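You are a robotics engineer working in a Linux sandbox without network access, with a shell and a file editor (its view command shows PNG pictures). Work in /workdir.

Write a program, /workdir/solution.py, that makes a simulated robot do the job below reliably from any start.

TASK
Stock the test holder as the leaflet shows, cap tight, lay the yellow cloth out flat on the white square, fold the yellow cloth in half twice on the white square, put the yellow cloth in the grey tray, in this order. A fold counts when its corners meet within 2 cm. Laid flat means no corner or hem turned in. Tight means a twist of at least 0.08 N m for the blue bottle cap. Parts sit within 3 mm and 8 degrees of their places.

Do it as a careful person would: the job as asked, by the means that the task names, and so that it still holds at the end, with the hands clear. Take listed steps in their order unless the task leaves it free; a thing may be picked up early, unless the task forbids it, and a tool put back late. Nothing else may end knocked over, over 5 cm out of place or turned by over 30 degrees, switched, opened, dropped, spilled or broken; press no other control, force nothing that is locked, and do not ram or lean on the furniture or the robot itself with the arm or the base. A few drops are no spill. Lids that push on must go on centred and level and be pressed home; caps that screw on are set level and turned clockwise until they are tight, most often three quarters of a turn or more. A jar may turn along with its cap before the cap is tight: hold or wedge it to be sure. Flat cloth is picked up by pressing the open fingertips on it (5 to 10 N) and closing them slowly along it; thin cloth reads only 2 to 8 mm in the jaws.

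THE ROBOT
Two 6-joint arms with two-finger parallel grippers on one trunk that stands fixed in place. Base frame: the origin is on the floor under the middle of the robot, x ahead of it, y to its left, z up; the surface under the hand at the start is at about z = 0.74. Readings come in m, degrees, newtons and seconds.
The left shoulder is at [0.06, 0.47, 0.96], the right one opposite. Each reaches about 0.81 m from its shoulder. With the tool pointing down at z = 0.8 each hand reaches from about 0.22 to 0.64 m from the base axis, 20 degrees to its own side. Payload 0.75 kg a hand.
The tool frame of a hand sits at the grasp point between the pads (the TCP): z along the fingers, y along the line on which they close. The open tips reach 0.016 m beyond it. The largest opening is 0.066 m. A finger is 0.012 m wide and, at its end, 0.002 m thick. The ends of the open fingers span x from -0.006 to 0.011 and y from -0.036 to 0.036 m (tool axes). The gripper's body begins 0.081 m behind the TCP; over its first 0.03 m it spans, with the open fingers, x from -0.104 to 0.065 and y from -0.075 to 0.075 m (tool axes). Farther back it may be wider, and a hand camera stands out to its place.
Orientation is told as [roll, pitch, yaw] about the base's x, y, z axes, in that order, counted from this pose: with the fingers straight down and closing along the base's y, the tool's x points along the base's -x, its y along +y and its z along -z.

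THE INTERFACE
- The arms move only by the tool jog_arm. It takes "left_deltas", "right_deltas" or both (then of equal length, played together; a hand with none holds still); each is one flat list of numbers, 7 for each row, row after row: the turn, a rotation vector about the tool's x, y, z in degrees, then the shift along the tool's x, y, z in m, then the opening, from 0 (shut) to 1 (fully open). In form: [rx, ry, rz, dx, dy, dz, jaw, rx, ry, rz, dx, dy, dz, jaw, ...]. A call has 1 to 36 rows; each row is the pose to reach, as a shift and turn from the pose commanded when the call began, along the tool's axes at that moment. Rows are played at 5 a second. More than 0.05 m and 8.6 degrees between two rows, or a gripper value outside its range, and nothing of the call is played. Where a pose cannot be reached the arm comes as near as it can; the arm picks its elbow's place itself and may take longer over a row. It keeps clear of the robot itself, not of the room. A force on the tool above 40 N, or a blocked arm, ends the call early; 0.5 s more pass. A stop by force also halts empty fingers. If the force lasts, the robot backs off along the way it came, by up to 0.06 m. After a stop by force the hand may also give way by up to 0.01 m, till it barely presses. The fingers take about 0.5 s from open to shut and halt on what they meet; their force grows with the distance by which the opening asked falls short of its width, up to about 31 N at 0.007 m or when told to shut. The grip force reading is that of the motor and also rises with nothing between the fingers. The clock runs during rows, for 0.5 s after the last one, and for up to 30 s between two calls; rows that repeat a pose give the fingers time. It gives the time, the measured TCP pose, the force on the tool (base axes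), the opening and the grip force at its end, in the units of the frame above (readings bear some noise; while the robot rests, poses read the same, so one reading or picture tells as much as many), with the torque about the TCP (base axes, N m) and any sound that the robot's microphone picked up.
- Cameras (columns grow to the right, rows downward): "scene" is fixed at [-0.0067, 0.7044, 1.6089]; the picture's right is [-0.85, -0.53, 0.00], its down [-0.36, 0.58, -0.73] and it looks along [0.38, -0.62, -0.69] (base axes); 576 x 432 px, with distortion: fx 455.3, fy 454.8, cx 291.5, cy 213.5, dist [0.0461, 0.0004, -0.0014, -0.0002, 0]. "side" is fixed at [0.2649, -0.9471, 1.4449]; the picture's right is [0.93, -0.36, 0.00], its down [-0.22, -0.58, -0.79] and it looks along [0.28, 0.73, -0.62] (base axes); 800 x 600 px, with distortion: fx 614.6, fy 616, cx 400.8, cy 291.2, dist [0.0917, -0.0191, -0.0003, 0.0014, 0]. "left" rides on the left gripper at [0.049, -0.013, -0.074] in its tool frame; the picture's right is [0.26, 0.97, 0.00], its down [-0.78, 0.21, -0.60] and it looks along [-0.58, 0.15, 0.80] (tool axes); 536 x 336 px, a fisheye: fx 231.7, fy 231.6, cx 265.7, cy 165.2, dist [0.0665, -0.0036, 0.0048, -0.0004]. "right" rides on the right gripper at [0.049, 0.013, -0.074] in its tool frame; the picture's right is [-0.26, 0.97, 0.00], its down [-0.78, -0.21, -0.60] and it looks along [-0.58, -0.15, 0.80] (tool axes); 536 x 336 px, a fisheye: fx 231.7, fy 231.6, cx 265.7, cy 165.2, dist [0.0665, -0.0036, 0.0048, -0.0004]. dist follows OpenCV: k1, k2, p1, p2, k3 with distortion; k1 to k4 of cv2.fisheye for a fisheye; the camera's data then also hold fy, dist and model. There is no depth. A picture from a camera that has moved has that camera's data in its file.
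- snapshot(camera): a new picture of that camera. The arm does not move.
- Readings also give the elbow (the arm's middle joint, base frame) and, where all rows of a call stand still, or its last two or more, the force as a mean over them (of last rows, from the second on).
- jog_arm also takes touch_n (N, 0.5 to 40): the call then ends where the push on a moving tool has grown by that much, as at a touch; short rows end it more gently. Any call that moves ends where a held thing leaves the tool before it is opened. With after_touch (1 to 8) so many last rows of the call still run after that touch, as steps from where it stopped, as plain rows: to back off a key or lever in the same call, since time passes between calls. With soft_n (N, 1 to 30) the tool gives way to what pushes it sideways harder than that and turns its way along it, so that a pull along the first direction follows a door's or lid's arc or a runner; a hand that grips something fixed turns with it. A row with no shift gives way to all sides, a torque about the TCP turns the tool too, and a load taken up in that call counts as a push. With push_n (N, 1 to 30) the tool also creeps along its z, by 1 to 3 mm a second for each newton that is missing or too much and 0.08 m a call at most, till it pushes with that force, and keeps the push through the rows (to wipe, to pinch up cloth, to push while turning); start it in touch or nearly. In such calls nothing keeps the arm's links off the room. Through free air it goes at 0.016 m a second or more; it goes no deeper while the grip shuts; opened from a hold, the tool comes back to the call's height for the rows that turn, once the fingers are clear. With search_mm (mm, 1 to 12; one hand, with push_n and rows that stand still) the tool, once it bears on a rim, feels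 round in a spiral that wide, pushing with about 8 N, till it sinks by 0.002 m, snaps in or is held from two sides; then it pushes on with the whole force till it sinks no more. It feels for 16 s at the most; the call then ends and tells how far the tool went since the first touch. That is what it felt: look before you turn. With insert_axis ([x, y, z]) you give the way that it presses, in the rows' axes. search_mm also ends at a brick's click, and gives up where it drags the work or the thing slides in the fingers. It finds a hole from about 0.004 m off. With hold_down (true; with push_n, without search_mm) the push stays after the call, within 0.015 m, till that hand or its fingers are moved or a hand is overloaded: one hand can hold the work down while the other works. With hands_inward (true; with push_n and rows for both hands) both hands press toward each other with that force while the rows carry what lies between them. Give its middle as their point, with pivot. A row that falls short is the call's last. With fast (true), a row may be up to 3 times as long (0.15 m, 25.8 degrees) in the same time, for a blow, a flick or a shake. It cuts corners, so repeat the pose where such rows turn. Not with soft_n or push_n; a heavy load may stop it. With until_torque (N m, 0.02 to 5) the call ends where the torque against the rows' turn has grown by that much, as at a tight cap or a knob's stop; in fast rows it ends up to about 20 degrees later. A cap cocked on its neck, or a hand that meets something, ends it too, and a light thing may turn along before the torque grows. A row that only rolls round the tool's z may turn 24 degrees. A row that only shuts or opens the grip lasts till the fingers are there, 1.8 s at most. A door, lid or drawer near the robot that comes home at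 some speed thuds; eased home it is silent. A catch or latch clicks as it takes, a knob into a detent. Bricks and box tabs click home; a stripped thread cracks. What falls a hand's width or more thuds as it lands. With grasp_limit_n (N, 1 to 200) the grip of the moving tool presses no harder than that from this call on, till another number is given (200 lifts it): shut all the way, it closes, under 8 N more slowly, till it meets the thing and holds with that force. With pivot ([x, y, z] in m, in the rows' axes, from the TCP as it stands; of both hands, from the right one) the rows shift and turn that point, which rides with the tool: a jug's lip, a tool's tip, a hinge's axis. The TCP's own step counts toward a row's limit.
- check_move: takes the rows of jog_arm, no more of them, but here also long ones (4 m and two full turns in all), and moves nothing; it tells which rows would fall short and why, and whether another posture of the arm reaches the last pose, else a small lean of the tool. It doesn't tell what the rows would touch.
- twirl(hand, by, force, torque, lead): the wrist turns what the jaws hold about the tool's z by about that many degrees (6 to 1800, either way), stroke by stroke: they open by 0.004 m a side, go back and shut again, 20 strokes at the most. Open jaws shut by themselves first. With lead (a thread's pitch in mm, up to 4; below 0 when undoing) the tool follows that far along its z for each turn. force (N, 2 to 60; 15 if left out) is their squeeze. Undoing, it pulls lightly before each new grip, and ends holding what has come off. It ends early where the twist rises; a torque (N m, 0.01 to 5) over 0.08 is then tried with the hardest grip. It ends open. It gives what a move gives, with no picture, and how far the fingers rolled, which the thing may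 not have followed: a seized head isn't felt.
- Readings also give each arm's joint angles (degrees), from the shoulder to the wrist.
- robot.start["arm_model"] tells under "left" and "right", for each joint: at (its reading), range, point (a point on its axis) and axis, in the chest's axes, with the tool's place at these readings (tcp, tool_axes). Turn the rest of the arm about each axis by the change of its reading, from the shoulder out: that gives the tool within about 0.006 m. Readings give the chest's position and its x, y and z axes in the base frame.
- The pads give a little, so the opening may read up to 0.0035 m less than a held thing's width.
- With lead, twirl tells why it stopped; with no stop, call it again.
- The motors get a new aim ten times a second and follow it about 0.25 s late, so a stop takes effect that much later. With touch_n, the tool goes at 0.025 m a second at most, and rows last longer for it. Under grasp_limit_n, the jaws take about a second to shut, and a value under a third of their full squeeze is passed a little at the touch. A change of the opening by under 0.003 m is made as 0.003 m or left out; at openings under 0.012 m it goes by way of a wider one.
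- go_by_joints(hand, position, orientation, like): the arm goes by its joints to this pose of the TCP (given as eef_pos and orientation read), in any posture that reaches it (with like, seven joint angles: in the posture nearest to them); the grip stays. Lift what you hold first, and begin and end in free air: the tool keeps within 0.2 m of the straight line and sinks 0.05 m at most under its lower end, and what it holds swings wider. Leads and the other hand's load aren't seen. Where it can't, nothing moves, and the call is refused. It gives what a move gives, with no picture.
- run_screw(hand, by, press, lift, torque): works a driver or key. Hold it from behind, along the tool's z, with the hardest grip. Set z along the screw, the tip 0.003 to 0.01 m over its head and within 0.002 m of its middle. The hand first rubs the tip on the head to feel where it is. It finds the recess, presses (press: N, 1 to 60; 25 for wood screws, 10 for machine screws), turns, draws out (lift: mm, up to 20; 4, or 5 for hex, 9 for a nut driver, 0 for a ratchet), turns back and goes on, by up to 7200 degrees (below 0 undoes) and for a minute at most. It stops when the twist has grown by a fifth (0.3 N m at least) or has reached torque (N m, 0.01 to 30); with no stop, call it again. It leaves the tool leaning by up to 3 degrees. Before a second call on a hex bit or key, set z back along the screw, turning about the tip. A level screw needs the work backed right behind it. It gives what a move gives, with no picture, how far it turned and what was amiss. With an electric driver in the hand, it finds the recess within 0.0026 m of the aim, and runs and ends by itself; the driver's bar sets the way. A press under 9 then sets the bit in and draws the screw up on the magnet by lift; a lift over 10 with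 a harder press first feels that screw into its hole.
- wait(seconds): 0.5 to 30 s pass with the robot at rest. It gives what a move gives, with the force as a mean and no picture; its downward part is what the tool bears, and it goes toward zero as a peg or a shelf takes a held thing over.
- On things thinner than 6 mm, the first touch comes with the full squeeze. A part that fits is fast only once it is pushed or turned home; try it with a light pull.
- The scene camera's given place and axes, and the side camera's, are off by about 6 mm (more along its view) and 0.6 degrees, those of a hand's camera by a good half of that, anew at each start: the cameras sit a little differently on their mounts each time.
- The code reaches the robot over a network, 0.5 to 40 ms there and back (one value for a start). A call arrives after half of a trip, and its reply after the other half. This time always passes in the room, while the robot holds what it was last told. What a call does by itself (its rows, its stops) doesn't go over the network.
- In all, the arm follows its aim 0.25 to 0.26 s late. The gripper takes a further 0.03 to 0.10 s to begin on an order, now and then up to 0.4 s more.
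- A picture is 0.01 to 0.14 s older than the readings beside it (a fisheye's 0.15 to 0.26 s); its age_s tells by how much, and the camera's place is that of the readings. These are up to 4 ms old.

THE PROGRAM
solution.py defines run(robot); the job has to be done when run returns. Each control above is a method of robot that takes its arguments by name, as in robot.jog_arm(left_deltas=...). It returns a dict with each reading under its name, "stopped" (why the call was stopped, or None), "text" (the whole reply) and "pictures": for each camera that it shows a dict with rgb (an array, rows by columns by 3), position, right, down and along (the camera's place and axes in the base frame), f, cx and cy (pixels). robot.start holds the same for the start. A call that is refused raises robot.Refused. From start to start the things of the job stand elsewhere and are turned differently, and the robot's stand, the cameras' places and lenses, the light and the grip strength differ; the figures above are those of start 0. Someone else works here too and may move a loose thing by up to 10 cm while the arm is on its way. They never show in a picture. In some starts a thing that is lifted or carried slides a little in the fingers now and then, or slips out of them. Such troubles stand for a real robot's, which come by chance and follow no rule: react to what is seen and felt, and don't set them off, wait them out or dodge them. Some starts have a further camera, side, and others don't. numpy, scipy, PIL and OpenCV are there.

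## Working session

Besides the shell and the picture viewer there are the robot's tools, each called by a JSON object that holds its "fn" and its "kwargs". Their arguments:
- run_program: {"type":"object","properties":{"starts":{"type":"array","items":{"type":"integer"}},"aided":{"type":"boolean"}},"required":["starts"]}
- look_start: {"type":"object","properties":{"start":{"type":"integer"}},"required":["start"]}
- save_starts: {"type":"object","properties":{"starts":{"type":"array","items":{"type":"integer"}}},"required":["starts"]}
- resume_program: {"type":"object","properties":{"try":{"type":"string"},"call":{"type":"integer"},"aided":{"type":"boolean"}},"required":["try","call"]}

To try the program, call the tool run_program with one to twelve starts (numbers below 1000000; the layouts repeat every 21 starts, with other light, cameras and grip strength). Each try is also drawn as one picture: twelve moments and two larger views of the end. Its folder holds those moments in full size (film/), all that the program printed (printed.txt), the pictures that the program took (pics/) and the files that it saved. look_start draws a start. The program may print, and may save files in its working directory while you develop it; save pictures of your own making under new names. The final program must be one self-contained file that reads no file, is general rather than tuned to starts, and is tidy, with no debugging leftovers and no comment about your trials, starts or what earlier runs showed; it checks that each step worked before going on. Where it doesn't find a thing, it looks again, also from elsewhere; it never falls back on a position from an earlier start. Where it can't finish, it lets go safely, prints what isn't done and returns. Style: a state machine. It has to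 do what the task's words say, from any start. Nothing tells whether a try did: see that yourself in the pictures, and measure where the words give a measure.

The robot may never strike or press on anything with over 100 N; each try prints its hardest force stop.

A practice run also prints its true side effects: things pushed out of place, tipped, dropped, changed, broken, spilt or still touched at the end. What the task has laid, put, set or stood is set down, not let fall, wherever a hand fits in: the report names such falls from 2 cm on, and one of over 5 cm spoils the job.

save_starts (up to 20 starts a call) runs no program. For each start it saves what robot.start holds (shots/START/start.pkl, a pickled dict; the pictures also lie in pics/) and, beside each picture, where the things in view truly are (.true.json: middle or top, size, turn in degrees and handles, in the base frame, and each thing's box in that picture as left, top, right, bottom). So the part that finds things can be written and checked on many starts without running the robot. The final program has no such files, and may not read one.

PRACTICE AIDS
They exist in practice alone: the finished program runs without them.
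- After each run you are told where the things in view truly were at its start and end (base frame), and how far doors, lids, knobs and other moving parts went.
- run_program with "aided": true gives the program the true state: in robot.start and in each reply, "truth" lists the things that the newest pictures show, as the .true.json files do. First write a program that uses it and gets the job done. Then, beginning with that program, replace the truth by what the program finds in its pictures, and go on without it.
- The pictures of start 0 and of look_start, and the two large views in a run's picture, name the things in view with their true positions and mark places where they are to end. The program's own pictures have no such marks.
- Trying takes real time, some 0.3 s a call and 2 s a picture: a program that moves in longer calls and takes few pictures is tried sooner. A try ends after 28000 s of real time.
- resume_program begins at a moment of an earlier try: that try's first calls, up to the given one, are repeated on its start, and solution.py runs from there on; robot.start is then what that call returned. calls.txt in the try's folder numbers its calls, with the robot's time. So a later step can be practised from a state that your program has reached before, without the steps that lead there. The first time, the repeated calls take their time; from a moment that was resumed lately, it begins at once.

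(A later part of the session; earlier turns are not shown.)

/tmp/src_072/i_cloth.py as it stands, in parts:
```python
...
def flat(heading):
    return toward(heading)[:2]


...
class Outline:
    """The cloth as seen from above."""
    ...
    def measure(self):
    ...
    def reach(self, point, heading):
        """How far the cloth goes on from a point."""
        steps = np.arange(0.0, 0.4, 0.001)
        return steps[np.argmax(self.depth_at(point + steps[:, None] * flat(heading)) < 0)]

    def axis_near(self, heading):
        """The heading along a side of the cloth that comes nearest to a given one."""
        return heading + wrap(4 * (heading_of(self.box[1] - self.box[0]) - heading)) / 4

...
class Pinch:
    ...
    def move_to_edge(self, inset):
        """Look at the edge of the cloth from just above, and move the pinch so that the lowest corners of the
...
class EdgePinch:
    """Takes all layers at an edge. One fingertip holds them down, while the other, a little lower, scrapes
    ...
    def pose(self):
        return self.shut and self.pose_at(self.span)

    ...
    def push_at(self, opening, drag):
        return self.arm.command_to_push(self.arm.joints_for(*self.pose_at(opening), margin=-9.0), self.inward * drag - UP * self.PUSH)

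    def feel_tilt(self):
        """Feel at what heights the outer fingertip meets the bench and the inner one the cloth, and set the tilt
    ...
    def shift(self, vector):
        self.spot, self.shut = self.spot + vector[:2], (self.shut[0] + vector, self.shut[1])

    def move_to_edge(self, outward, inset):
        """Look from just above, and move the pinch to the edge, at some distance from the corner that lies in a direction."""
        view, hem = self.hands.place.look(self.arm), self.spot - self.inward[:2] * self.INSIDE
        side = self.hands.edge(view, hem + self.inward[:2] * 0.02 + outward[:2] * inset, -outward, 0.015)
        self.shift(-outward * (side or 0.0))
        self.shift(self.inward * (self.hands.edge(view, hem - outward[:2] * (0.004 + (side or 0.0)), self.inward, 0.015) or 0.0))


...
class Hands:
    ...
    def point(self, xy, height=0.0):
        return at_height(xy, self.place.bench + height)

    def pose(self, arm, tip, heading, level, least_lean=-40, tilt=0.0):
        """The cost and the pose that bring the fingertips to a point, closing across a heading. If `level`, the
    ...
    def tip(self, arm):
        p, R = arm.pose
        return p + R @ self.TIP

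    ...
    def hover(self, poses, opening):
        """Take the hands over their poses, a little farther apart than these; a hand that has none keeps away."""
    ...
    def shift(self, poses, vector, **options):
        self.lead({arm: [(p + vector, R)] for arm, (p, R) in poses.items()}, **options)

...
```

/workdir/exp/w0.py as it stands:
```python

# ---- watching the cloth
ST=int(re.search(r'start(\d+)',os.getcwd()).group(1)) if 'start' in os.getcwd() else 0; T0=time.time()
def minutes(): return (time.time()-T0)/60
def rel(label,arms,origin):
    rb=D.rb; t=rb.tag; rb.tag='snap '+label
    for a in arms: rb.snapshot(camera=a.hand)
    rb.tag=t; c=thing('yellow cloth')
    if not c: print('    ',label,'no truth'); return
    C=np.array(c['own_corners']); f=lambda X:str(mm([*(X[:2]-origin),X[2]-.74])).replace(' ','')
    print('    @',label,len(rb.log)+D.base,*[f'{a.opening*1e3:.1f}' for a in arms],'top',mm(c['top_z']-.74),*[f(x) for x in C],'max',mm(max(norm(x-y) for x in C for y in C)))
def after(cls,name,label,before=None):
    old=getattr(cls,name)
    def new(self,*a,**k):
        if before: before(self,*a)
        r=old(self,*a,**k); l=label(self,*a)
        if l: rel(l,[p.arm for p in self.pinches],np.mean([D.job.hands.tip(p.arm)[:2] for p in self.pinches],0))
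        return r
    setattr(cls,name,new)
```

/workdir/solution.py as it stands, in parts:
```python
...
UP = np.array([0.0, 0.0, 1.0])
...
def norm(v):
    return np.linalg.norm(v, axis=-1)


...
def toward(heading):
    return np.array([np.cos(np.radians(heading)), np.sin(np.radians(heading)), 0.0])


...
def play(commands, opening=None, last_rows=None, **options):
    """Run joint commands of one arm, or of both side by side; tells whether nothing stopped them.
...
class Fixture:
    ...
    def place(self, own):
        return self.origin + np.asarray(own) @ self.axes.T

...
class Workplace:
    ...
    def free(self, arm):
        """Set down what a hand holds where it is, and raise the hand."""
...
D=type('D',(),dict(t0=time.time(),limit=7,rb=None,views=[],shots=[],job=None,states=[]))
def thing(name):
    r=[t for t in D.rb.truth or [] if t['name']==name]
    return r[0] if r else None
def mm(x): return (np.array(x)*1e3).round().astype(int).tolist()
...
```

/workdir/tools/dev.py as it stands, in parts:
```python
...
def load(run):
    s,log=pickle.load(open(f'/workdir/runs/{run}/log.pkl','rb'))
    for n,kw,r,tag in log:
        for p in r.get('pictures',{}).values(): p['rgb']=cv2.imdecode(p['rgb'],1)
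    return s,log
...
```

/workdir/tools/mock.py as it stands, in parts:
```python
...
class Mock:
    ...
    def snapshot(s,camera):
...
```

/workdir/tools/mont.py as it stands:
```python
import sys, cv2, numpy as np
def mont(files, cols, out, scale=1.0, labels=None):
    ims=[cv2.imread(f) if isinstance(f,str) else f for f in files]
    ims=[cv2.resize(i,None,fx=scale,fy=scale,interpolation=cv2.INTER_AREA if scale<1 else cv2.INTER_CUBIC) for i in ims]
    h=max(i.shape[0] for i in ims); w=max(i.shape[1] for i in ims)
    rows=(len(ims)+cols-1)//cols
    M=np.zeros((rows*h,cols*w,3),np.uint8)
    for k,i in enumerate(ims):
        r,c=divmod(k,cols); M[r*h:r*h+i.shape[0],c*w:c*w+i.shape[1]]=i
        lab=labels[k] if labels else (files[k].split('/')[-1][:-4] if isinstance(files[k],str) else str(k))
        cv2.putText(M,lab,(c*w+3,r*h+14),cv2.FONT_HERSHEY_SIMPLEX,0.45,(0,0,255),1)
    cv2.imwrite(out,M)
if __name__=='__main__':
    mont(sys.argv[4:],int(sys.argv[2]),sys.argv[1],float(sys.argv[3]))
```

```bash
cd /workdir; for r in 068 069 070 071 072; do echo == $r; grep -v "edge\|RESUMED" runs/${r}_start38/out.txt | cut -c1-200 | head -50; done
```

```text
== 068
TIME LIMIT
KeyboardInterrupt
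END 235 382.4
== 069
    @ before 256 31.2 top 7 [246,-1,5] [-11,4,3] [-17,2,1] [239,-3,3] max 263
   feel 4.5 outer 0.29 inner 4.52 [ 0.7 -1.1 17.1]
   feel -3.5 outer 1.86 inner 1.55 [-2.4  3.  14.8]
   feel 4.5 outer 0.32 inner 4.52 [ 0.8 -0.7 17. ]
   feel -3.5 outer 2.09 inner 1.81 [-2.4  1.8 14.7]
TRIAL end 0 measured 1.49 use 1.99 push 5.0 4.5 0.026 0.009
   shut [-7.078 -2.655  2.138] 0.0082
    @ lifted 267 1.7 top 43 [243,0,5] [10,0,43] [13,-4,29] [239,-3,3] max 236
    @ before 275 31.4 top 13 [235,9,4] [-18,6,7] [-13,2,2] [235,3,3] max 253
   feel 4.5 outer 0.42 inner 4.81 [ 2.6 -1.7 14.9]
   feel -3.5 outer 2.02 inner 1.86 [-1.   1.2 12.1]
   feel 4.5 outer 0.24 inner 4.55 [ 1.6 -2.5 15.5]
   feel -3.5 outer 1.86 inner 1.78 [-1.1  0.3 12.2]
TRIAL end 0 measured 1.53 use 3.03 push 5.0 4.5 0.026 0.009
   shut [-14.416  -2.861   2.373] 0.0082
    @ lifted 286 2.1 top 49 [235,9,4] [11,6,49] [11,3,43] [235,3,3] max 229
2.9985720038414003
END 289 446.3
== 070
    @ before 244 31.5 top 7 [246,0,5] [-11,5,3] [-17,3,1] [239,-2,3] max 263
   feel 4.5 outer 0.49 inner 4.81 [ 1.1 -0.6 13.3]
   feel -3.5 outer 1.89 inner 1.75 [-0.5  1.4 13.9]
TRIAL end 0 measured 1.26 use 4.26 push 5.0 4.5 0.026 0.009
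Traceback (most recent call last):
  File "solution.py", line 3111, in once
    try: return EXP(job)
                ~~~^^^^^
  File "solution.py", line 3179, in EXP
    p=trial(job,O,0,bias=0.003); back(job,p)
  File "solution.py", line 3163, in trial
    arm.check_stop(); arm.jaw=arm.opening/arm.MAX_OPENING
    ~~~~~~~~~~~~~~^^
  File "solution.py", line 303, in check_stop
    raise Failed(f"the {self.hand} arm was {self.stopped}")
<run_path>.Failed: the left arm was stopped in row 7 (left hand): the force on the tool passed its limit at 40 N (the readings are from after the stop); the commanded pose is now the measured one
END 250 402.7
== 071
   SecondFold 3.8 [('l', [318, 174], 90), ('r', [320, 78], 90)] turn 0 way [1. 0.]
      felt [0.17 1.63] -2.0
      shut [-0.064 -5.15   2.145] [-3.56   1.997  6.342]
      lead stopped stopped in row 4 (left hand): the held thing left the tool; the commanded pose is now the measured one [(0.0, 16.0), (0.0021, 20.2)]
      scraped [('l', 0.0), ('r', 0.0021)]
   SecondFold 3.8 [('l', [318, 174], 90), ('r', [320, 78], 90)] turn 0 way [1. 0.]
      felt [0.28 1.42] 1.1
      shut [ 4.222 -3.917  2.002] [-3.574  1.901  6.48 ]
      scraped [('l', 0.0), ('r', 0.0023)]
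Traceback (most recent call last):
  File "solution.py", line 3135, in once
    try: return EXP(job)
                ~~~^^^^^
  File "solution.py", line 3180, in EXP
    return job.fold_again()
           ~~~~~~~~~~~~~~^^
  File "solution.py", line 2989, in fold_again
    return self.follow(lambda: SecondFold.plan(self.hands, self.outline))
           ~~~~~~~~~~~^^^^^^^^^^^^^^^^^^^^^^^^^^^^^^^^^^^^^^^^^^^^^^^^^^^
  File "solution.py", line 3005, in follow
    self.course.run()
    ~~~~~~~~~~~~~~~^^
  File "solution.py", line 2760, in run
    hands.scrape(self.pinches, np.cross(UP, self.pinches[0].inward))
    ~~~~~~~~~~~~^^^^^^^^^^^^^^^^^^^^^^^^^^^^^^^^^^^^^^^^^^^^^^^^^^^^
  File "solution.py", line 2265, in scrape
END 276 462.9
== 072
TRIAL 0.001 5 4.5 0.026 0.011 90
      felt [0.33 1.48] 1.1
   shut [ 1.949 -4.028  1.901] 0.0021 [-5.6 -1.4 14.8]
   opening 0.0017
      behind -0.0009999999999999731
      near corners [[5, -3, 29], [8, -8, 16]] LEFT
TRIAL 0.001 8 3 0.026 0.011 90
      felt [-0.08  1.22] 1.3
      closing stopped [('stopped in row 14 (left hand): the force on the tool passed its limit at 50 N (the readings are from after the stop); the commanded pose is now the measured one', 0.0047)]
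the left arm was stopped in row 14 (left hand): the force on the tool passed its limit at 50 N (the readings are from after the stop); the commanded pose is now the measured one
TRIAL 0.0018 5 3 0.026 0.011 90
      felt [1.01 1.81] 1.8
   shut [-4.412 -4.04   2.085] 0.0023 [-7.7  0.1 14.9]
   opening 0.0021
      behind -0.011499999999999982
      near corners [[0, 1, 4], [2, 1, 5]] LEFT
TRIAL 0.0003 8 3 0.026 0.011 90
      felt [-0.03  1.49] 0.5
   shut [-5.943 -5.498  2.513] 0.0049 [-7.6 -0.1 21.3]
   opening 0.0021
      behind -0.012499999999999983
      near corners [[-9, 10, 1], [-3, 11, 8]] LEFT
4.661649147669475
END 294 464.1
```

```bash
cd /workdir; for f in exp/y0.py exp/y1.py exp/x1.py exp/x2.py; do echo "## $f"; cat $f | cut -c1-220; done
```

```text
## exp/y0.py

# ---- resumed experiments
ST=int(re.search(r'start(\d+)',os.getcwd()).group(1)) if 'start' in os.getcwd() else 0; T0=time.time()
def minutes(): return (time.time()-T0)/60
ref=dict(o=np.zeros(2),w=flat(0))
def rel(label,arms):
    origin,way=ref['o'],ref['w']; rb=D.rb; t=rb.tag; rb.tag='snap '+label
    for a in arms[::-1]: rb.snapshot(camera=a.hand)
    rb.tag=t; c=thing('yellow cloth'); H=D.job.hands
    if not c: print('    ',label,'no truth'); return
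    C=np.array(c['own_corners']); n=np.array([-way[1],way[0]]); f=lambda X:str(mm([(X[:2]-origin)@way,(X[:2]-origin)@n,X[2]-.74])).replace(' ','')
    print('    ',label,len(rb.log),'tip',f(H.tip(arms[0])),round(arms[0].opening*1e3,1),'open',c['lies_open'],'top',mm(c['top_z']-.74),*[f(x) for x in C],'max',mm(max(norm(x-y) for x in C for y in C)))
def look(J):
    J.inspect_cloth(); return J.outline
def cached(J):
    f=f'/workdir/cal/o{ST}_{D.base}.pkl'; J.place.heap[:]=0
    if os.path.exists(f):
        O=J.outline=Outline.__new__(Outline); O.mask=pickle.load(open(f,'rb')); O.whole=True; O.measure(); return O
    O=look(J); pickle.dump(O.mask,open(f,'wb')); return O
def watch(hands,arm,target,heads=(-55,-70,-90)):
    W=hands.place
    for d in (0.2,0.24,0.28,0.32,0.36,0.4):
        for h in heads:
            p=hands.point(target+flat(h)*d,0.085); R=tool_axes(h+180,12)
            if arm.joints_for(p,R) is not None and W.clearance([(p,R)],0.066,cloth=False)[0]>0.012:
                with contextlib.suppress(Failed): W.travel(arm,(p,R),opening=0.066); return
## exp/y1.py
def snap(label,arms):
    rb=D.rb; t=rb.tag; rb.tag='snap '+label
    for a in arms: rb.snapshot(camera=a.hand)
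    rb.tag=t
def leaning(H,arm,xy,heading,lean):
    best=(np.inf,None)
    for flip in (0,180):
        R=tool_axes(heading,lean,flip); p=H.point(xy+flat(heading)*np.cos(np.radians(lean))*H.TIP_WIDTH/2)-R@H.TIP+UP*(abs(R[2,0])*H.TIP_WIDTH/2+H.floor(arm)); q=arm.joints_for(p,R)
        if q is not None and H.place.clearance([(p,R)],0.04,cloth=False)[0]>0.002: best=min(best,(arm.strain(q)-R[:,0]@toward(heading),(p,R)),key=lambda x:x[0])
    return best[1]
def edge_seen(H,view,xy,inward):
    s=np.arange(-0.025,0.025,0.0005); out=[]
    for a in (-0.012,-0.006,0,0.006,0.012):
        X=H.point(xy+flat(inward)*s[:,None]+flat(inward+90)*a,0.001); uv=view.pixels(X); y=likeness('cloth',view.colours(uv))>0.5; ok=view.sees(X,uv)
        out.append(s[np.argmax(y&ok)] if (y&ok).any() and ok[max(np.argmax(y&ok)-2,0)] else np.nan)
    print('   edge',np.array(out)*1e3); return xy+flat(inward)*np.nan_to_num(np.nanmedian(out))
def EXP(J):
    H=J.hands; W=J.place; O=cached(J); L,Rr=W.arms; snap('first',[L]); span=0.04
    C=np.array(thing('yellow cloth')['own_corners'])[:,:2]; C=C[np.argsort(C[:,1])]; lo,hi=C[:2].mean(0),C[2:].mean(0); w=unit(hi-lo); n=np.array([-w[1],w[0]])
    for arm,edge,way,lean,inset,drag in ((L,hi+n*0.05,-w,35,0.002,0),(Rr,lo+n*0.05,w,40,-0.001,0.008),(L,hi-w*0.09,n,20,0.0,0),(L,hi+n*0.05,-w,45,0.005,0),(Rr,lo+n*0.05,w,40,0.001,0)):
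        h=heading_of(way); N=at_height(way,0); ref.update(o=edge,w=way); pose=leaning(H,arm,edge,h,lean); print(arm.hand,lean,inset,drag)
        if pose is None: print('no pose'); continue
        H.hover({arm:pose},span); H.shift({arm:pose},UP*0.025); D.rb.tag='snap near'; edge=edge_seen(H,W.look(arm),edge,h); D.rb.tag='x'
        pose=leaning(H,arm,edge+way*inset,h,lean); poses={arm:pose}
        H.shift(poses,UP*0.004,step=0.015); play({arm:[arm.command_to_push(arm.joints_for(*pose,margin=-9.0),-UP*4)]}); print('  pressed',mm(arm.pose[0]-pose[0])); snap('pressed',[arm])
        if drag: H.shift(poses,N*drag,step=0.004,force=-UP*4+N*3); pose=(pose[0]+N*drag,pose[1]); poses={arm:pose}
        push=[arm.command_to_push(arm.joints_for(*pose,margin=-9.0),-UP*5)]
        while not play({arm:push*(1+int(arm.opening/0.004))},0.0): arm.check_stop(); arm.jaw=arm.opening/arm.MAX_OPENING
        arm.grip(0.0,rows=2); H.shift(poses,UP*0.045+N*0.01,step=0.012); rel('up',[arm]); H.shift(poses,UP*0.004,step=0.015); H.open_out(poses)
    print('MIN',minutes())
## exp/x1.py
D.limit=9
def trial(job,outline,bias,push=5.0,drag=4.5,inside=0.026,inset=0.011,side_=90):
    hands=job.hands; arm=job.place.arms[0]; along=outline.axis_near(0); side=along+90
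    spot=outline.centre+flat(along+180)*(outline.reach(outline.centre,along+180)-0.025)
    spot=spot+flat(side)*(outline.reach(spot,side)-inset); edge=spot+flat(along+180)*outline.reach(spot,along+180)
    EdgePinch.INSIDE,EdgePinch.PUSH,EdgePinch.DRAG,EdgePinch.BITE=inside,push,drag,bias
    pinch=EdgePinch(hands,arm,edge,along,side_); poses={arm:pinch.pose}
    print('TRIAL',bias,push,drag,inside,inset,side_)
    if norm(arm.pose[0]-pinch.pose[0])>0.08: hands.hover(poses,pinch.span)
    hands.shift(poses,UP*0.025,opening=pinch.span); pinch.move_to_edge(toward(side),inset)
    pinch.feel_tilt()
    hands.close_on({arm:pinch.pose},lambda arm,os_:[pinch.push_at(o,drag*(o<arm.opening)) for o in os_])
    print('   shut',(hands.tip(arm)-hands.point(pinch.spot))*1e3,arm.opening,arm.force)
    hands.shift({arm:pinch.shut},UP*0.02,step=0.006,rest=2); print('   opening',arm.opening)
    pinch.leaves_a_layer(toward(side))
    hands.shift({arm:pinch.shut},UP*0.014-pinch.inward*0.014,step=0.006); hands.shift({arm:pinch.shut},UP*0.014-pinch.inward*0.026,step=0.004,opening=0.028); hands.shift({arm:pinch.shut},UP*0.04-pinch.inward*0.026,step=0
def outline_of(job):
    f=f'/tmp/outline_{ST}_{D.base}.pkl'
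    O=Outline.__new__(Outline); O.mask=pickle.load(open(f,'rb')); O.whole=True; O.measure(); return O
def EXP(job):
    O=outline_of(job); job.place.heap[:]=0
    for a in [(0.001,5,4.5),(0.001,8,3),(0.0018,5,3),(0.0003,8,3)]:
        try: trial(job,O,*a)
        except Failed as e: print(e); job.place.free(job.place.arms[0])
    print(minutes())
## exp/x2.py
D.limit=9
_lv=EdgePinch.leaves_a_layer
def _lv2(self,o):
    t=D.rb.tag; D.rb.tag='snap behind'; r=_lv(self,o); D.rb.tag=t
    c=thing('yellow cloth')
    if c:
        C=np.array(c['own_corners']); C=C[np.argsort(C[:,0])[:2]]; print('      near corners',[mm([*(x[:2]-self.spot),x[2]-.74]) for x in C],'LEFT' if r else 'ok')
    return r
EdgePinch.leaves_a_layer=_lv2
```

```bash
cd /workdir; sed -n 150,330p src/i_cloth.py
```

```text
        if self.pose and hands.place.clearance([self.pose], hands.OPENING, cloth=False)[0] < 0.004:
            self.cost, self.pose = np.inf, None

    def move_to_edge(self, inset):
        """Look at the edge of the cloth from just above, and move the pinch so that the lowest corners of the
        fingertips come down that far inside."""
        edge, across = self.hands.edge(self.hands.place.look(self.arm), self.spot, self.inward, 0.025), self.pose[1][:, 0]
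        corner = -np.sign(across[2]) * across @ self.inward * self.hands.TIP_WIDTH / 2
        shift = self.inward * (0.0 if edge is None else np.clip(edge + inset - corner, -0.012, 0.012))
        self.spot, self.pose = self.spot + shift[:2], (self.pose[0] + shift, self.pose[1])


class EdgePinch:
    """Takes all layers at an edge. One fingertip holds them down, while the other, a little lower, scrapes
    over the bench from outside and pushes them up into a ridge."""

    OUTSIDE, INSIDE, DROP, BITE, MOST_TILT, PUSH, DRAG = 0.005, 0.027, 0.0015, 0.0007, 14.0, 5.0, 4.5

    def __init__(self, hands, arm, edge, inward, side, least_lean=-40):
        self.hands, self.arm, self.least_lean = hands, arm, least_lean
        self.spot, self.inward, self.span = edge + flat(inward) * self.INSIDE, toward(inward), self.OUTSIDE + self.INSIDE
        self.heading, self.sense, self.correction = inward + side, -np.sign(side), 0.0
        self.cost, self.shut = hands.pose(arm, self.middle, self.heading, True, least_lean, self.tilt_at(0.0))
        if self.shut and (arm.joints_for(*self.pose, margin=1.0) is None
                          or hands.place.clearance([self.pose], self.span, cloth=False)[0] < 0.004):
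            self.cost, self.shut = np.inf, None

    @property
    def middle(self):
        return self.hands.point(self.spot, self.DROP / 2)

    @property
    def pose(self):
        return self.shut and self.pose_at(self.span)

    def tilt_at(self, opening):
        return self.sense * min(np.degrees(np.arctan2(self.DROP, opening + 0.002)), self.MOST_TILT)

    def pose_at(self, opening):
        (p, R), T = self.shut, rotation(toward(self.heading) * np.radians(self.tilt_at(opening) - self.tilt_at(0.0) + self.sense * self.correction))
        return self.middle + T @ (p - self.middle) - self.inward * opening / 2, T @ R

    def push_at(self, opening, drag):
        return self.arm.command_to_push(self.arm.joints_for(*self.pose_at(opening), margin=-9.0), self.inward * drag - UP * self.PUSH)

    def feel_tilt(self):
        """Feel at what heights the outer fingertip meets the bench and the inner one the cloth, and set the tilt
        so that the outer one is sure to bear."""
        arm, heights = self.arm, []
        self.hands.lead({arm: [(self.pose[0] + UP * height, self.pose[1]) for height in (0.014, 0.003)]}, step=0.008)
        for side in (1, -1):
            self.correction = 4.0 * side
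            play({arm: [self.push_at(self.span, 0.0)] * 2})
            across = arm.pose[1][:, 1] * np.sign(arm.pose[1][:, 1] @ self.inward)
            heights.append((self.hands.tip(arm) - side * across * (self.span / 2 + 0.002))[2])
        self.correction = np.degrees((np.clip(heights[1] - heights[0], 0.0, 0.004) + self.BITE - self.DROP) / (self.span + 0.004))
        note("felt", np.round((np.array(heights) - self.hands.place.bench) * 1e3, 2), round(self.correction, 1))

    def shift(self, vector):
        self.spot, self.shut = self.spot + vector[:2], (self.shut[0] + vector, self.shut[1])

    def move_to_edge(self, outward, inset):
        """Look from just above, and move the pinch to the edge, at some distance from the corner that lies in a direction."""
        view, hem = self.hands.place.look(self.arm), self.spot - self.inward[:2] * self.INSIDE
        side = self.hands.edge(view, hem + self.inward[:2] * 0.02 + outward[:2] * inset, -outward, 0.015)
        self.shift(-outward * (side or 0.0))
        self.shift(self.inward * (self.hands.edge(view, hem - outward[:2] * (0.004 + (side or 0.0)), self.inward, 0.015) or 0.0))


class FoldPinch(EdgePinch):
    """Takes all layers at a fold, which is thicker than a hem and spreads when it is pressed."""

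    OUTSIDE, INSIDE, DROP = 0.012, 0.028, 0.003


class Hands:
    """Handles cloth, with one hand or with both side by side."""

    OPENING, PUSH, THINNEST, SINGLE = 0.046, 4.0, 0.001, 0.0027
    TIP, TIP_WIDTH = np.array([0.004, 0.0, 0.016]), 0.0085

    def __init__(self, place):
        self.place = place

    def point(self, xy, height=0.0):
        return at_height(xy, self.place.bench + height)

    def pose(self, arm, tip, heading, level, least_lean=-40, tilt=0.0):
        """The cost and the pose that bring the fingertips to a point, closing across a heading. If `level`, the
        hand leans toward that heading, so that the line between them has no other tilt than the given one."""
        best, way = (np.inf, None), heading if level else arm.heading_to(tip)
        steepest = 55 + 29 * ramp(tip[2] - self.place.bench, 0.03, 0.12)
        for lean in np.arange(steepest, least_lean if level else max(least_lean, 0), -2):
            R = tool_axes(way, lean, heading - way)
            if max(R[2, 0], abs(R[2, 1])) > np.sin(np.radians(steepest - 14)) and steepest < 70:
                continue
            R = rotation(toward(heading) * np.radians(tilt)) @ R
            p = tip - R @ self.TIP + UP * (abs(R[2, 0]) * self.TIP_WIDTH / 2 + self.floor(arm))
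            q = arm.joints_for(p, R)
            cost = np.inf if q is None else arm.strain(q) + (lean / 45) ** 2 + 0.2 - 0.9 * R[:, 2] @ toward(arm.heading_to(tip))
            if cost < best[0]:
                best = cost, (p, R)
        return best

    @staticmethod
    def floor(arm):
        """How much higher than reckoned a hand meets the bench, going by its last pinches of a single layer."""
        return np.median(arm.touches[-3:]) if arm.touches else 0.0

    def tip(self, arm):
        p, R = arm.pose
        return p + R @ self.TIP

    def edge(self, view, point, inward, reach):
        """How far inward from a point a picture shows the cloth to begin, or None if no edge shows within reach."""
        steps, edges = np.arange(-reach, reach, 0.0005), []
        for aside in np.linspace(-0.008, 0.008, 5):
            X = self.point(point, 0.001) + steps[:, None] * inward + aside * np.cross(UP, inward)
            pixels = view.pixels(X)
            seen = view.sees(X, pixels)
            first = np.argmax(seen & (likeness("cloth", view.colours(pixels)) > 0.5))
            edges += [steps[first]] * bool(first > 1 and seen[first - 2])
        note("edge", np.array(edges) * 1e3)
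        return np.median(edges) if edges else None

    def pinches(self, arm, outline, point, heading):
        """The ways to pinch the cloth near a point, the best first; it is best with the given heading."""
        ways = []
        for change in (0, 22, -22, 45, -45, 68, -68, 90):
            spot = outline.spot_near(point, heading + change + 90, self.OPENING)
            for flip in (0, 180) if spot is not None else ():
                ways.append(Pinch(self, arm, spot, heading + change + flip, spot - point))
                ways[-1].cost += abs(change) / 25 + (norm(spot - point) - self.OPENING / 2 - 0.01) / 0.02
        return sorted((pinch for pinch in ways if pinch.pose), key=lambda pinch: pinch.cost)

    def pairs(self, options, gap):
        """Those pairs of pinches that leave a gap between the arms, the best first."""
        return [pair for pair in sorted(options, key=lambda pair: pair[0].cost + pair[1].cost) if pair[0].pose and pair[1].pose
                and Arm.gap_to(*self.place.arms, *(pinch.arm.joints_for(*pinch.pose, margin=0.0) for pinch in pair)) > gap]

    def approach(self, poses, opening):
        """Take each hand to a pose, whichever has to go first."""
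        for attempt in range(4):
            try:
                for arm in list(poses)[::(-1) ** attempt]:
                    self.place.travel(arm, poses[arm], opening=opening)
                return
            except Blocked:
                if attempt == 3:
                    raise
                if attempt > 0:
                    self.place.park_both()

    def hover(self, poses, opening):
        """Take the hands over their poses, a little farther apart than these; a hand that has none keeps away."""
        if len(poses) == 1:
            self.place.park(self.place.other(*poses))
        middle, stands = np.mean([p for p, _ in poses.values()], 0), {}
        for arm, (p, R) in poses.items():
            aside = p + UP * 0.06 + unit(p - middle) * 0.012
            stands[arm] = (p + UP * 0.06 if arm.joints_for(aside, R) is None else aside), R
        self.approach(stands, opening)

    def lead(self, ways, **options):
        """Lead the hands through their poses, and on to the last even if the cloth slips."""
        while not move(ways, **options):
            for arm in ways:
                arm.check_stop()
            arm, way = next(iter(ways.items()))
            nearest = int(np.argmin([norm(p - arm.pose[0]) for p, _ in way]))
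            note("lead stopped", arm.stopped, [(a.opening, a.squeeze) for a in ways])
            ways = {arm: way[nearest:] for arm, way in ways.items()}

    def shift(self, poses, vector, **options):
        self.lead({arm: [(p + vector, R)] for arm, (p, R) in poses.items()}, **options)

    def close_on(self, poses, pushes):
        """Come down on the cloth and close the fingers slowly. `pushes` gives an arm's commands for some openings."""
        self.shift(poses, UP * 0.014, step=0.015)
        rows = {arm: arm.commands_for([arm.joints_for(p + UP * 0.003, R, margin=-9.0)] * 3) + pushes(arm, [arm.opening]) * 3
                for arm, (p, R) in poses.items()}
```

```bash
cd /workdir; sed -n 326,345p src/i_cloth.py; cat /tmp/v3.py; cat > exp/x1.py <<'EOF'
D.limit=9
def show(label,arm,pinch):
    rb=D.rb; t=rb.tag; rb.tag='snap '+label; rb.snapshot(camera='left'); rb.tag=t; c=thing('yellow cloth'); H=D.job.hands
    C=np.array(c['own_corners']); C=C[np.argsort(C[:,0])[:2]]; C=C[np.argsort(-C[:,2])]
    print('   ',label,'open',round(arm.opening*1e3,1),'tip',np.round((H.tip(arm)-H.point(pinch.spot))*1e3,1),'F',arm.force.round(),'top',mm(c['top_z']-.74),*[mm([*(x[:2]-pinch.spot),x[2]-.74]) for x in C])
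def trial(job,outline,bias,push=5.0,drag=4.5,inside=0.027,inset=0.01,stages=(0.025,0.018,0.01)):
    hands=job.hands; arm=job.place.arms[0]; along=outline.axis_near(0); side=along+90
    spot=outline.centre+flat(along+180)*(outline.reach(outline.centre,along+180)-0.025)
    spot=spot+flat(side)*(outline.reach(spot,side)-inset); edge=spot+flat(along+180)*outline.reach(spot,along+180)
    EdgePinch.INSIDE,EdgePinch.PUSH,EdgePinch.DRAG,EdgePinch.BITE=inside,push,drag,bias
    pinch=EdgePinch(hands,arm,edge,along,90); poses={arm:pinch.pose}
    print('TRIAL',bias,push,drag,inside,inset,'lean',pinch.pose[1][:,2].round(2))
    if norm(arm.pose[0]-pinch.pose[0])>0.08: hands.hover(poses,pinch.span)
    hands.shift(poses,UP*0.025,opening=pinch.span); pinch.move_to_edge(toward(side),inset)
    pinch.feel_tilt()
    hands.shift({arm:pinch.pose},UP*0.006,step=0.015)
    play({arm:[pinch.push_at(arm.opening,0)]*3}); show('pressed',arm,pinch)
    for to in stages+(0.0,):
        now=arm.jaw*arm.MAX_OPENING; os_=np.linspace(now,to,2+int((now-to)/0.003))[1:]
        play({arm:[pinch.push_at(o,drag) for o in os_]},to); show(str(to),arm,pinch)
    hands.shift({arm:pinch.shut},UP*0.025,step=0.008,rest=2); show('lifted',arm,pinch)
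    hands.shift({arm:pinch.shut},UP*0.014-pinch.inward*(inside/2),step=0.008); hands.shift({arm:pinch.shut},UP*0.014-pinch.inward*inside,step=0.005,opening=0.028); hands.shift({arm:pinch.shut},UP*0.04-pinch.inward*inside,step=0.015)
def outline_of(job):
    f=f'/tmp/outline_{ST}_{D.base}.pkl'
    O=Outline.__new__(Outline); O.mask=pickle.load(open(f,'rb')); O.whole=True; O.measure(); return O
def EXP(job):
    O=outline_of(job); job.place.heap[:]=0
    for a in TRIALS:
        try: trial(job,O,*a)
        except Failed as e: print(e); job.place.free(job.place.arms[0])
    print(minutes())
TRIALS=[(0.0007,5,4.5),(0.0003,5,4.5,0.033)]
EOF
python3 tools/build.py dev exp/w0.py exp/x1.py && python3 -m py_compile solution.py
```

```text
    def close_on(self, poses, pushes):
        """Come down on the cloth and close the fingers slowly. `pushes` gives an arm's commands for some openings."""
        self.shift(poses, UP * 0.014, step=0.015)
        rows = {arm: arm.commands_for([arm.joints_for(p + UP * 0.003, R, margin=-9.0)] * 3) + pushes(arm, [arm.opening]) * 3
                for arm, (p, R) in poses.items()}
        while True:
            count = 1 + int(max(arm.opening for arm in poses) / 0.004)
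            if play({arm: rows.pop(arm, []) + pushes(arm, np.r_[np.linspace(arm.opening, 0.0, count)[1:], 0.0]) for arm in poses}, 0.0, count):
                return
            note("closing stopped", [(arm.stopped, arm.opening) for arm in poses])
            for arm in poses:
                arm.check_stop()
                arm.jaw = arm.opening / arm.MAX_OPENING

    def nip(self, poses, opening):
        """Press the open fingertips on the cloth, close them along it and lift them a little."""
        self.close_on(poses, lambda arm, openings: [arm.command_to_push(arm.joints_for(*poses[arm], margin=-9.0), -UP * self.PUSH)] * len(openings))
        heights = {arm: self.tip(arm)[2] - abs(R[2, 0]) * self.TIP_WIDTH / 2 - self.place.bench for arm, (_, R) in poses.items()}
        self.shift(poses, UP * 0.012, step=0.006, rest=2)
        for arm, height in heights.items():
import sys,re; sys.path.insert(0,'/workdir/tools')
from dev import *
ims=[];L=[]
for run in sys.argv[1:]:
    s,log=pickle.load(open(f'/workdir/runs/{run}/log.pkl','rb'))
    last={}
    for k,(nm,kw,r,tag) in enumerate(log):
        if nm=='snapshot' and kw['camera']=='left' and last.get('left_opening',1)<0.04:
            p=r['pictures']['left']; im=cv2.imdecode(p['rgb'],1)[...,::-1]
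            im=cv2.resize(im[0:200,130:400],None,fx=1.6,fy=1.6,interpolation=cv2.INTER_CUBIC)
            ims.append(np.ascontiguousarray(im)); L.append(f'{run[:3]} {k+1}')
        if 'left_opening' in r:
            last=r
            if run.startswith('071') and r['left_opening']<0.04: print(k+1,nm,np.round(np.array(r['left_eef_pos'])*1e3,1),r['left_orientation'],r['left_opening'],r['left_wrist_force'],r['left_gripper_force'],len(kw.get('left_deltas',[]))//7)
mont(ims,4,'/workdir/view/b.png',labels=L)
```

{"fn": "resume_program", "kwargs": {"try": "055_start38", "call": 235, "aided": true}}

```text
start 38: the program ran to its end; ended at 431 s after 49 calls; force stops 0; side effects: none; picture: runs/074_start38/film.png
truly, at the start (base frame, m): cleaner bottle middle [0.572, -0.107, 0.776], turned 79.0 degrees; black loupe middle [0.518, -0.3, 0.755], turned -3.0 degrees; orange brush middle [0.579, -0.196, 0.745], turned -164.0 degrees; green test cell middle [0.571, -0.294, 0.765], turned 42.0 degrees; green test cell middle [0.657, -0.187, 0.765], turned -159.0 degrees; green test cell middle [0.662, -0.395, 0.765], turned -113.0 degrees; blue bottle cap middle [0.62, -0.387, 0.747], turned -159.0 degrees; yellow cloth middle [0.33, -0.18, 0.76], its own corners [[0.309, -0.111, 0.741], [0.261, -0.184, 0.741], [0.305, -0.255, 0.741], [0.412, -0.165, 0.74]], 26% lying open; white square top [0.435, 0.09, 0.74], turned -90.0 degrees; grey tray top [0.341, -0.456, 0.743], turned -91.0 degrees; grey tray middle [0.341, -0.456, 0.751], turned -91.0 degrees; green safe speaker middle [0.347, -0.586, 0.756], turned -90.0 degrees; silver power switch middle [0.305, -0.586, 0.757], turned -90.0 degrees; green safe speaker middle [0.347, -0.622, 0.756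], turned -90.0 degrees; silver power switch middle [0.305, -0.622, 0.757], turned -90.0 degrees; white parts board middle [0.325, -0.64, 0.747], turned -90.0 degrees
truly, at the end (base frame, m): cleaner bottle middle [0.572, -0.107, 0.776], turned 79.0 degrees; black loupe middle [0.518, -0.3, 0.755], turned -3.0 degrees; orange brush middle [0.579, -0.196, 0.745], turned -164.0 degrees; green test cell middle [0.571, -0.294, 0.765], turned 42.0 degrees; green test cell middle [0.657, -0.187, 0.765], turned -159.0 degrees; green test cell middle [0.662, -0.395, 0.765], turned -113.0 degrees; blue bottle cap middle [0.62, -0.387, 0.747], turned -159.0 degrees; yellow cloth middle [0.424, 0.126, 0.742], its own corners [[0.552, 0.187, 0.744], [0.299, 0.186, 0.751], [0.3, 0.185, 0.749], [0.552, 0.178, 0.744]], 52% lying open; white square top [0.435, 0.09, 0.74], turned -90.0 degrees; grey tray top [0.341, -0.456, 0.743], turned -91.0 degrees; green safe speaker middle [0.347, -0.586, 0.756], turned -90.0 degrees; silver power switch middle [0.305, -0.586, 0.757], turned -90.0 degrees; grey tray middle [0.341, -0.456, 0.751], turned -91.0 degrees; green safe speaker middle [0.347, -0.622, 0.756], turned -90.0 degrees; silver power switch middle [0.305, -0.622, 0.757], turned -90.0 degrees; green safe speaker middle [0.347, -0.658, 0.756], turned -90.0 degrees
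```

```bash
cd /workdir; cat runs/074_start38/out.txt | cut -c1-250
```

```text
RESUMED /workdir/runs/055_start38/states.pkl inspect_cloth
TRIAL 0.0007 5 4.5 0.027 0.01 lean [ 0.04  0.09 -1.  ]
      edge [-1.5 -1.5 -1.  -1. ]
      edge [0.5 0.5 0.5 0.5 0.5]
      felt [0.33 1.74] 1.0
    pressed open 31.9 tip [-16.7   1.9   1.2] F [ 0. -0. 13.] top 8 [-10, 7, 4] [-17, 5, 1]
    0.025 open 28.1 tip [-17.5   2.1   1.3] F [-14.   9.  20.] top 6 [-13, 6, 6] [-17, 5, 1]
    0.018 open 17.7 tip [-3.6 -1.1  1.9] F [-1.  1.  1.] top 12 [-1, -2, 12] [1, 4, 11]
    0.01 open 9.3 tip [ 0.3 -2.9  1.3] F [-4. -1. 14.] top 17 [7, 0, 17] [6, -2, 13]
    0.0 open 3.0 tip [ 2.  -3.9  1.7] F [-5. -1. 10.] top 17 [7, -2, 17] [7, -4, 16]
    lifted open 2.1 tip [-0.6  1.5 21.5] F [ 2. -5. -4.] top 36 [5, 4, 36] [4, 1, 35]
TRIAL 0.0003 5 4.5 0.033 0.01 lean [ 0.04  0.09 -1.  ]
      edge [-3.  -2.5 -2.  -2.5 -2. ]
      edge [-4.5 -4.5 -4.5 -4.  -4. ]
      felt [0.32 1.52] 0.0
    pressed open 37.6 tip [-20.2   2.5   1. ] F [-1.  1. 12.] top 11 [-20, 4, 10] [-20, 4, 10]
    0.025 open 24.7 tip [-9.2  1.   1.2] F [-7.  6. 14.] top 15 [-10, 3, 15] [-10, 1, 13]
    0.018 open 18.2 tip [-5.   0.3  1.3] F [-7.  6. 13.] top 18 [-4, 2, 18] [-4, 0, 13]
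    0.01 open 6.7 tip [-4.8 -4.5  2. ] F [-2.  1.  5.] top 20 [1, -3, 20] [0, -4, 14]
    0.0 open 3.8 tip [-0.9 -4.7  1.4] F [-8. -1. 15.] top 18 [5, -2, 18] [4, -4, 16]
    lifted open 1.9 tip [ 0.6  3.  21.6] F [ 2. -5. -4.] top 37 [6, 6, 37] [5, 4, 36]
3.5268099784851072
END 284 430.6
```

```bash
cd /workdir; cat > /tmp/v5.py <<'EOF'
import sys,re; sys.path.insert(0,'/workdir/tools')
from dev import *
ims=[];L=[]
for run in sys.argv[1:]:
    s,log=pickle.load(open(f'/workdir/runs/{run}/log.pkl','rb'))
    for k,(nm,kw,r,tag) in enumerate(log):
        if nm=='snapshot' and kw['camera']=='left' and tag.startswith('snap '):
            p=r['pictures']['left']; im=cv2.imdecode(p['rgb'],1)[...,::-1]
            im=cv2.resize(im[40:200,150:350],None,fx=1.5,fy=1.5,interpolation=cv2.INTER_CUBIC)[::-1,::-1]
            ims.append(np.ascontiguousarray(im)); L.append(f'{tag[5:]}')
mont(ims,6,'/workdir/view/b.png',labels=L)
EOF
python3 /tmp/v5.py 074_start38
```

```text
(no output)
```

View /workdir/view/b.png

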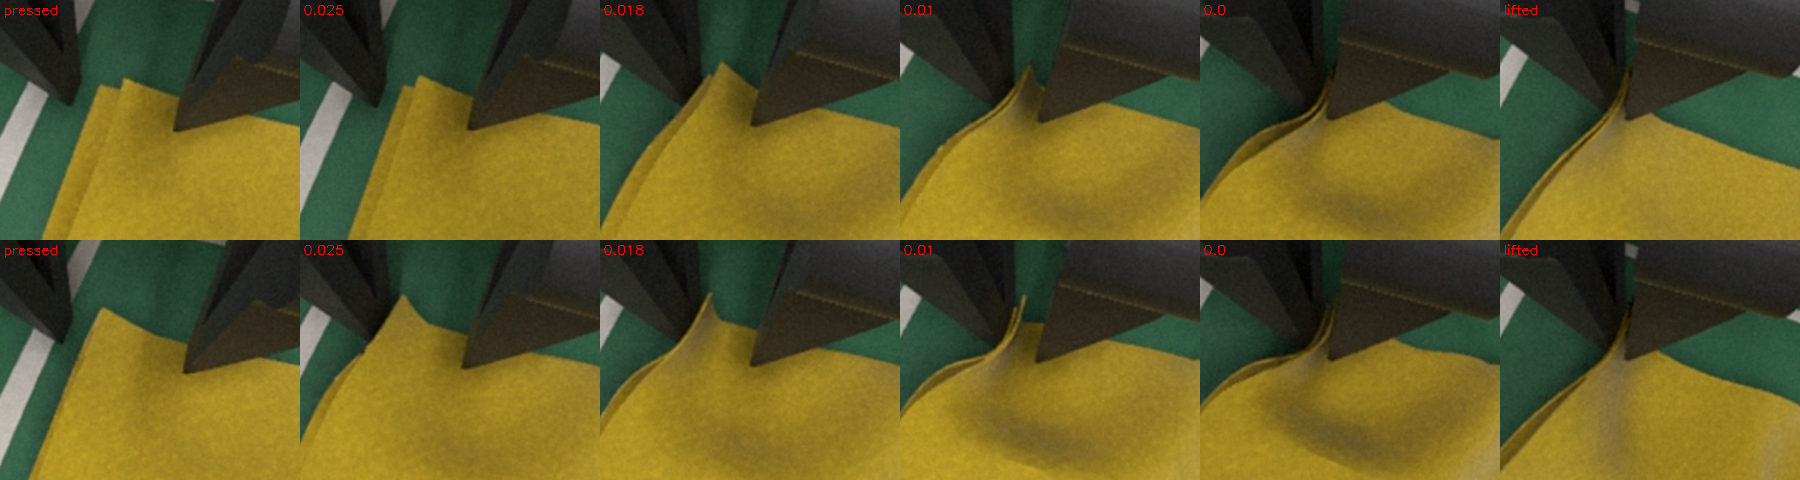

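```bash
cd /workdir; cat > /tmp/a8.py <<'EOF'
import pickle,sys
for run in '064_start38 066_start105 066_start107 066_start116 067_start134 066_start108 067_start121 067_start122 067_start123 067_start124 073_start38'.split():
    s,log=pickle.load(open(f'/workdir/runs/{run}/log.pkl','rb'))
    L=[(r['left_opening'],r['right_opening']) for n,kw,r,tag in log if (tag=='fold_again' or run[:3]=='073') and 'left_opening' in r and r['left_opening']<0.006]
    print(run,'L',[round(a*1e3,1) for a,b in L],'R',[round(b*1e3,1) for a,b in L])
EOF
python3 /tmp/a8.py
```

```text
064_start38 L [2.5, 2.1, 2.1, 2.1, 2.1, 2.1] R [3.6, 1.7, 1.7, 1.7, 1.7, 1.7]
066_start105 L [2.1, 2.1, 2.1, 2.1] R [1.5, 1.5, 1.5, 1.5]
066_start107 L [5.9, 2.2, 2.2, 2.2, 2.2] R [3.8, 2.5, 2.5, 2.5, 2.5]
066_start116 L [2.2, 1.9, 1.9, 1.9, 2.2] R [5.2, 1.9, 1.9, 1.9, 1.9]
067_start134 L [4.2, 1.8, 1.8, 1.8, 1.8, 2.4, 1.8, 1.8, 1.8, 1.8] R [3.3, 1.8, 1.8, 1.8, 1.5, 1.8, 1.8, 1.8, 1.8, 1.8]
066_start108 L [1.3, 1.3, 1.2, 1.2, 1.2] R [4.2, 2.0, 2.0, 2.0, 2.0]
067_start121 L [1.8, 1.5, 1.5, 1.5, 1.5] R [4.0, 1.8, 1.8, 1.8, 1.8]
067_start122 L [2.0, 1.4] R [2.6, 1.7]
067_start123 L [1.5, 1.5, 1.5, 1.5] R [1.9, 1.9, 1.9, 1.9]
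067_start124 L [0.9, 0.9] R [2.0, 2.0]
073_start38 L [2.1, 1.5, 1.5, 1.5, 1.5, 1.5, 1.5] R [4.0, 2.1, 2.1, 2.1, 2.1, 2.1, 2.1]
```

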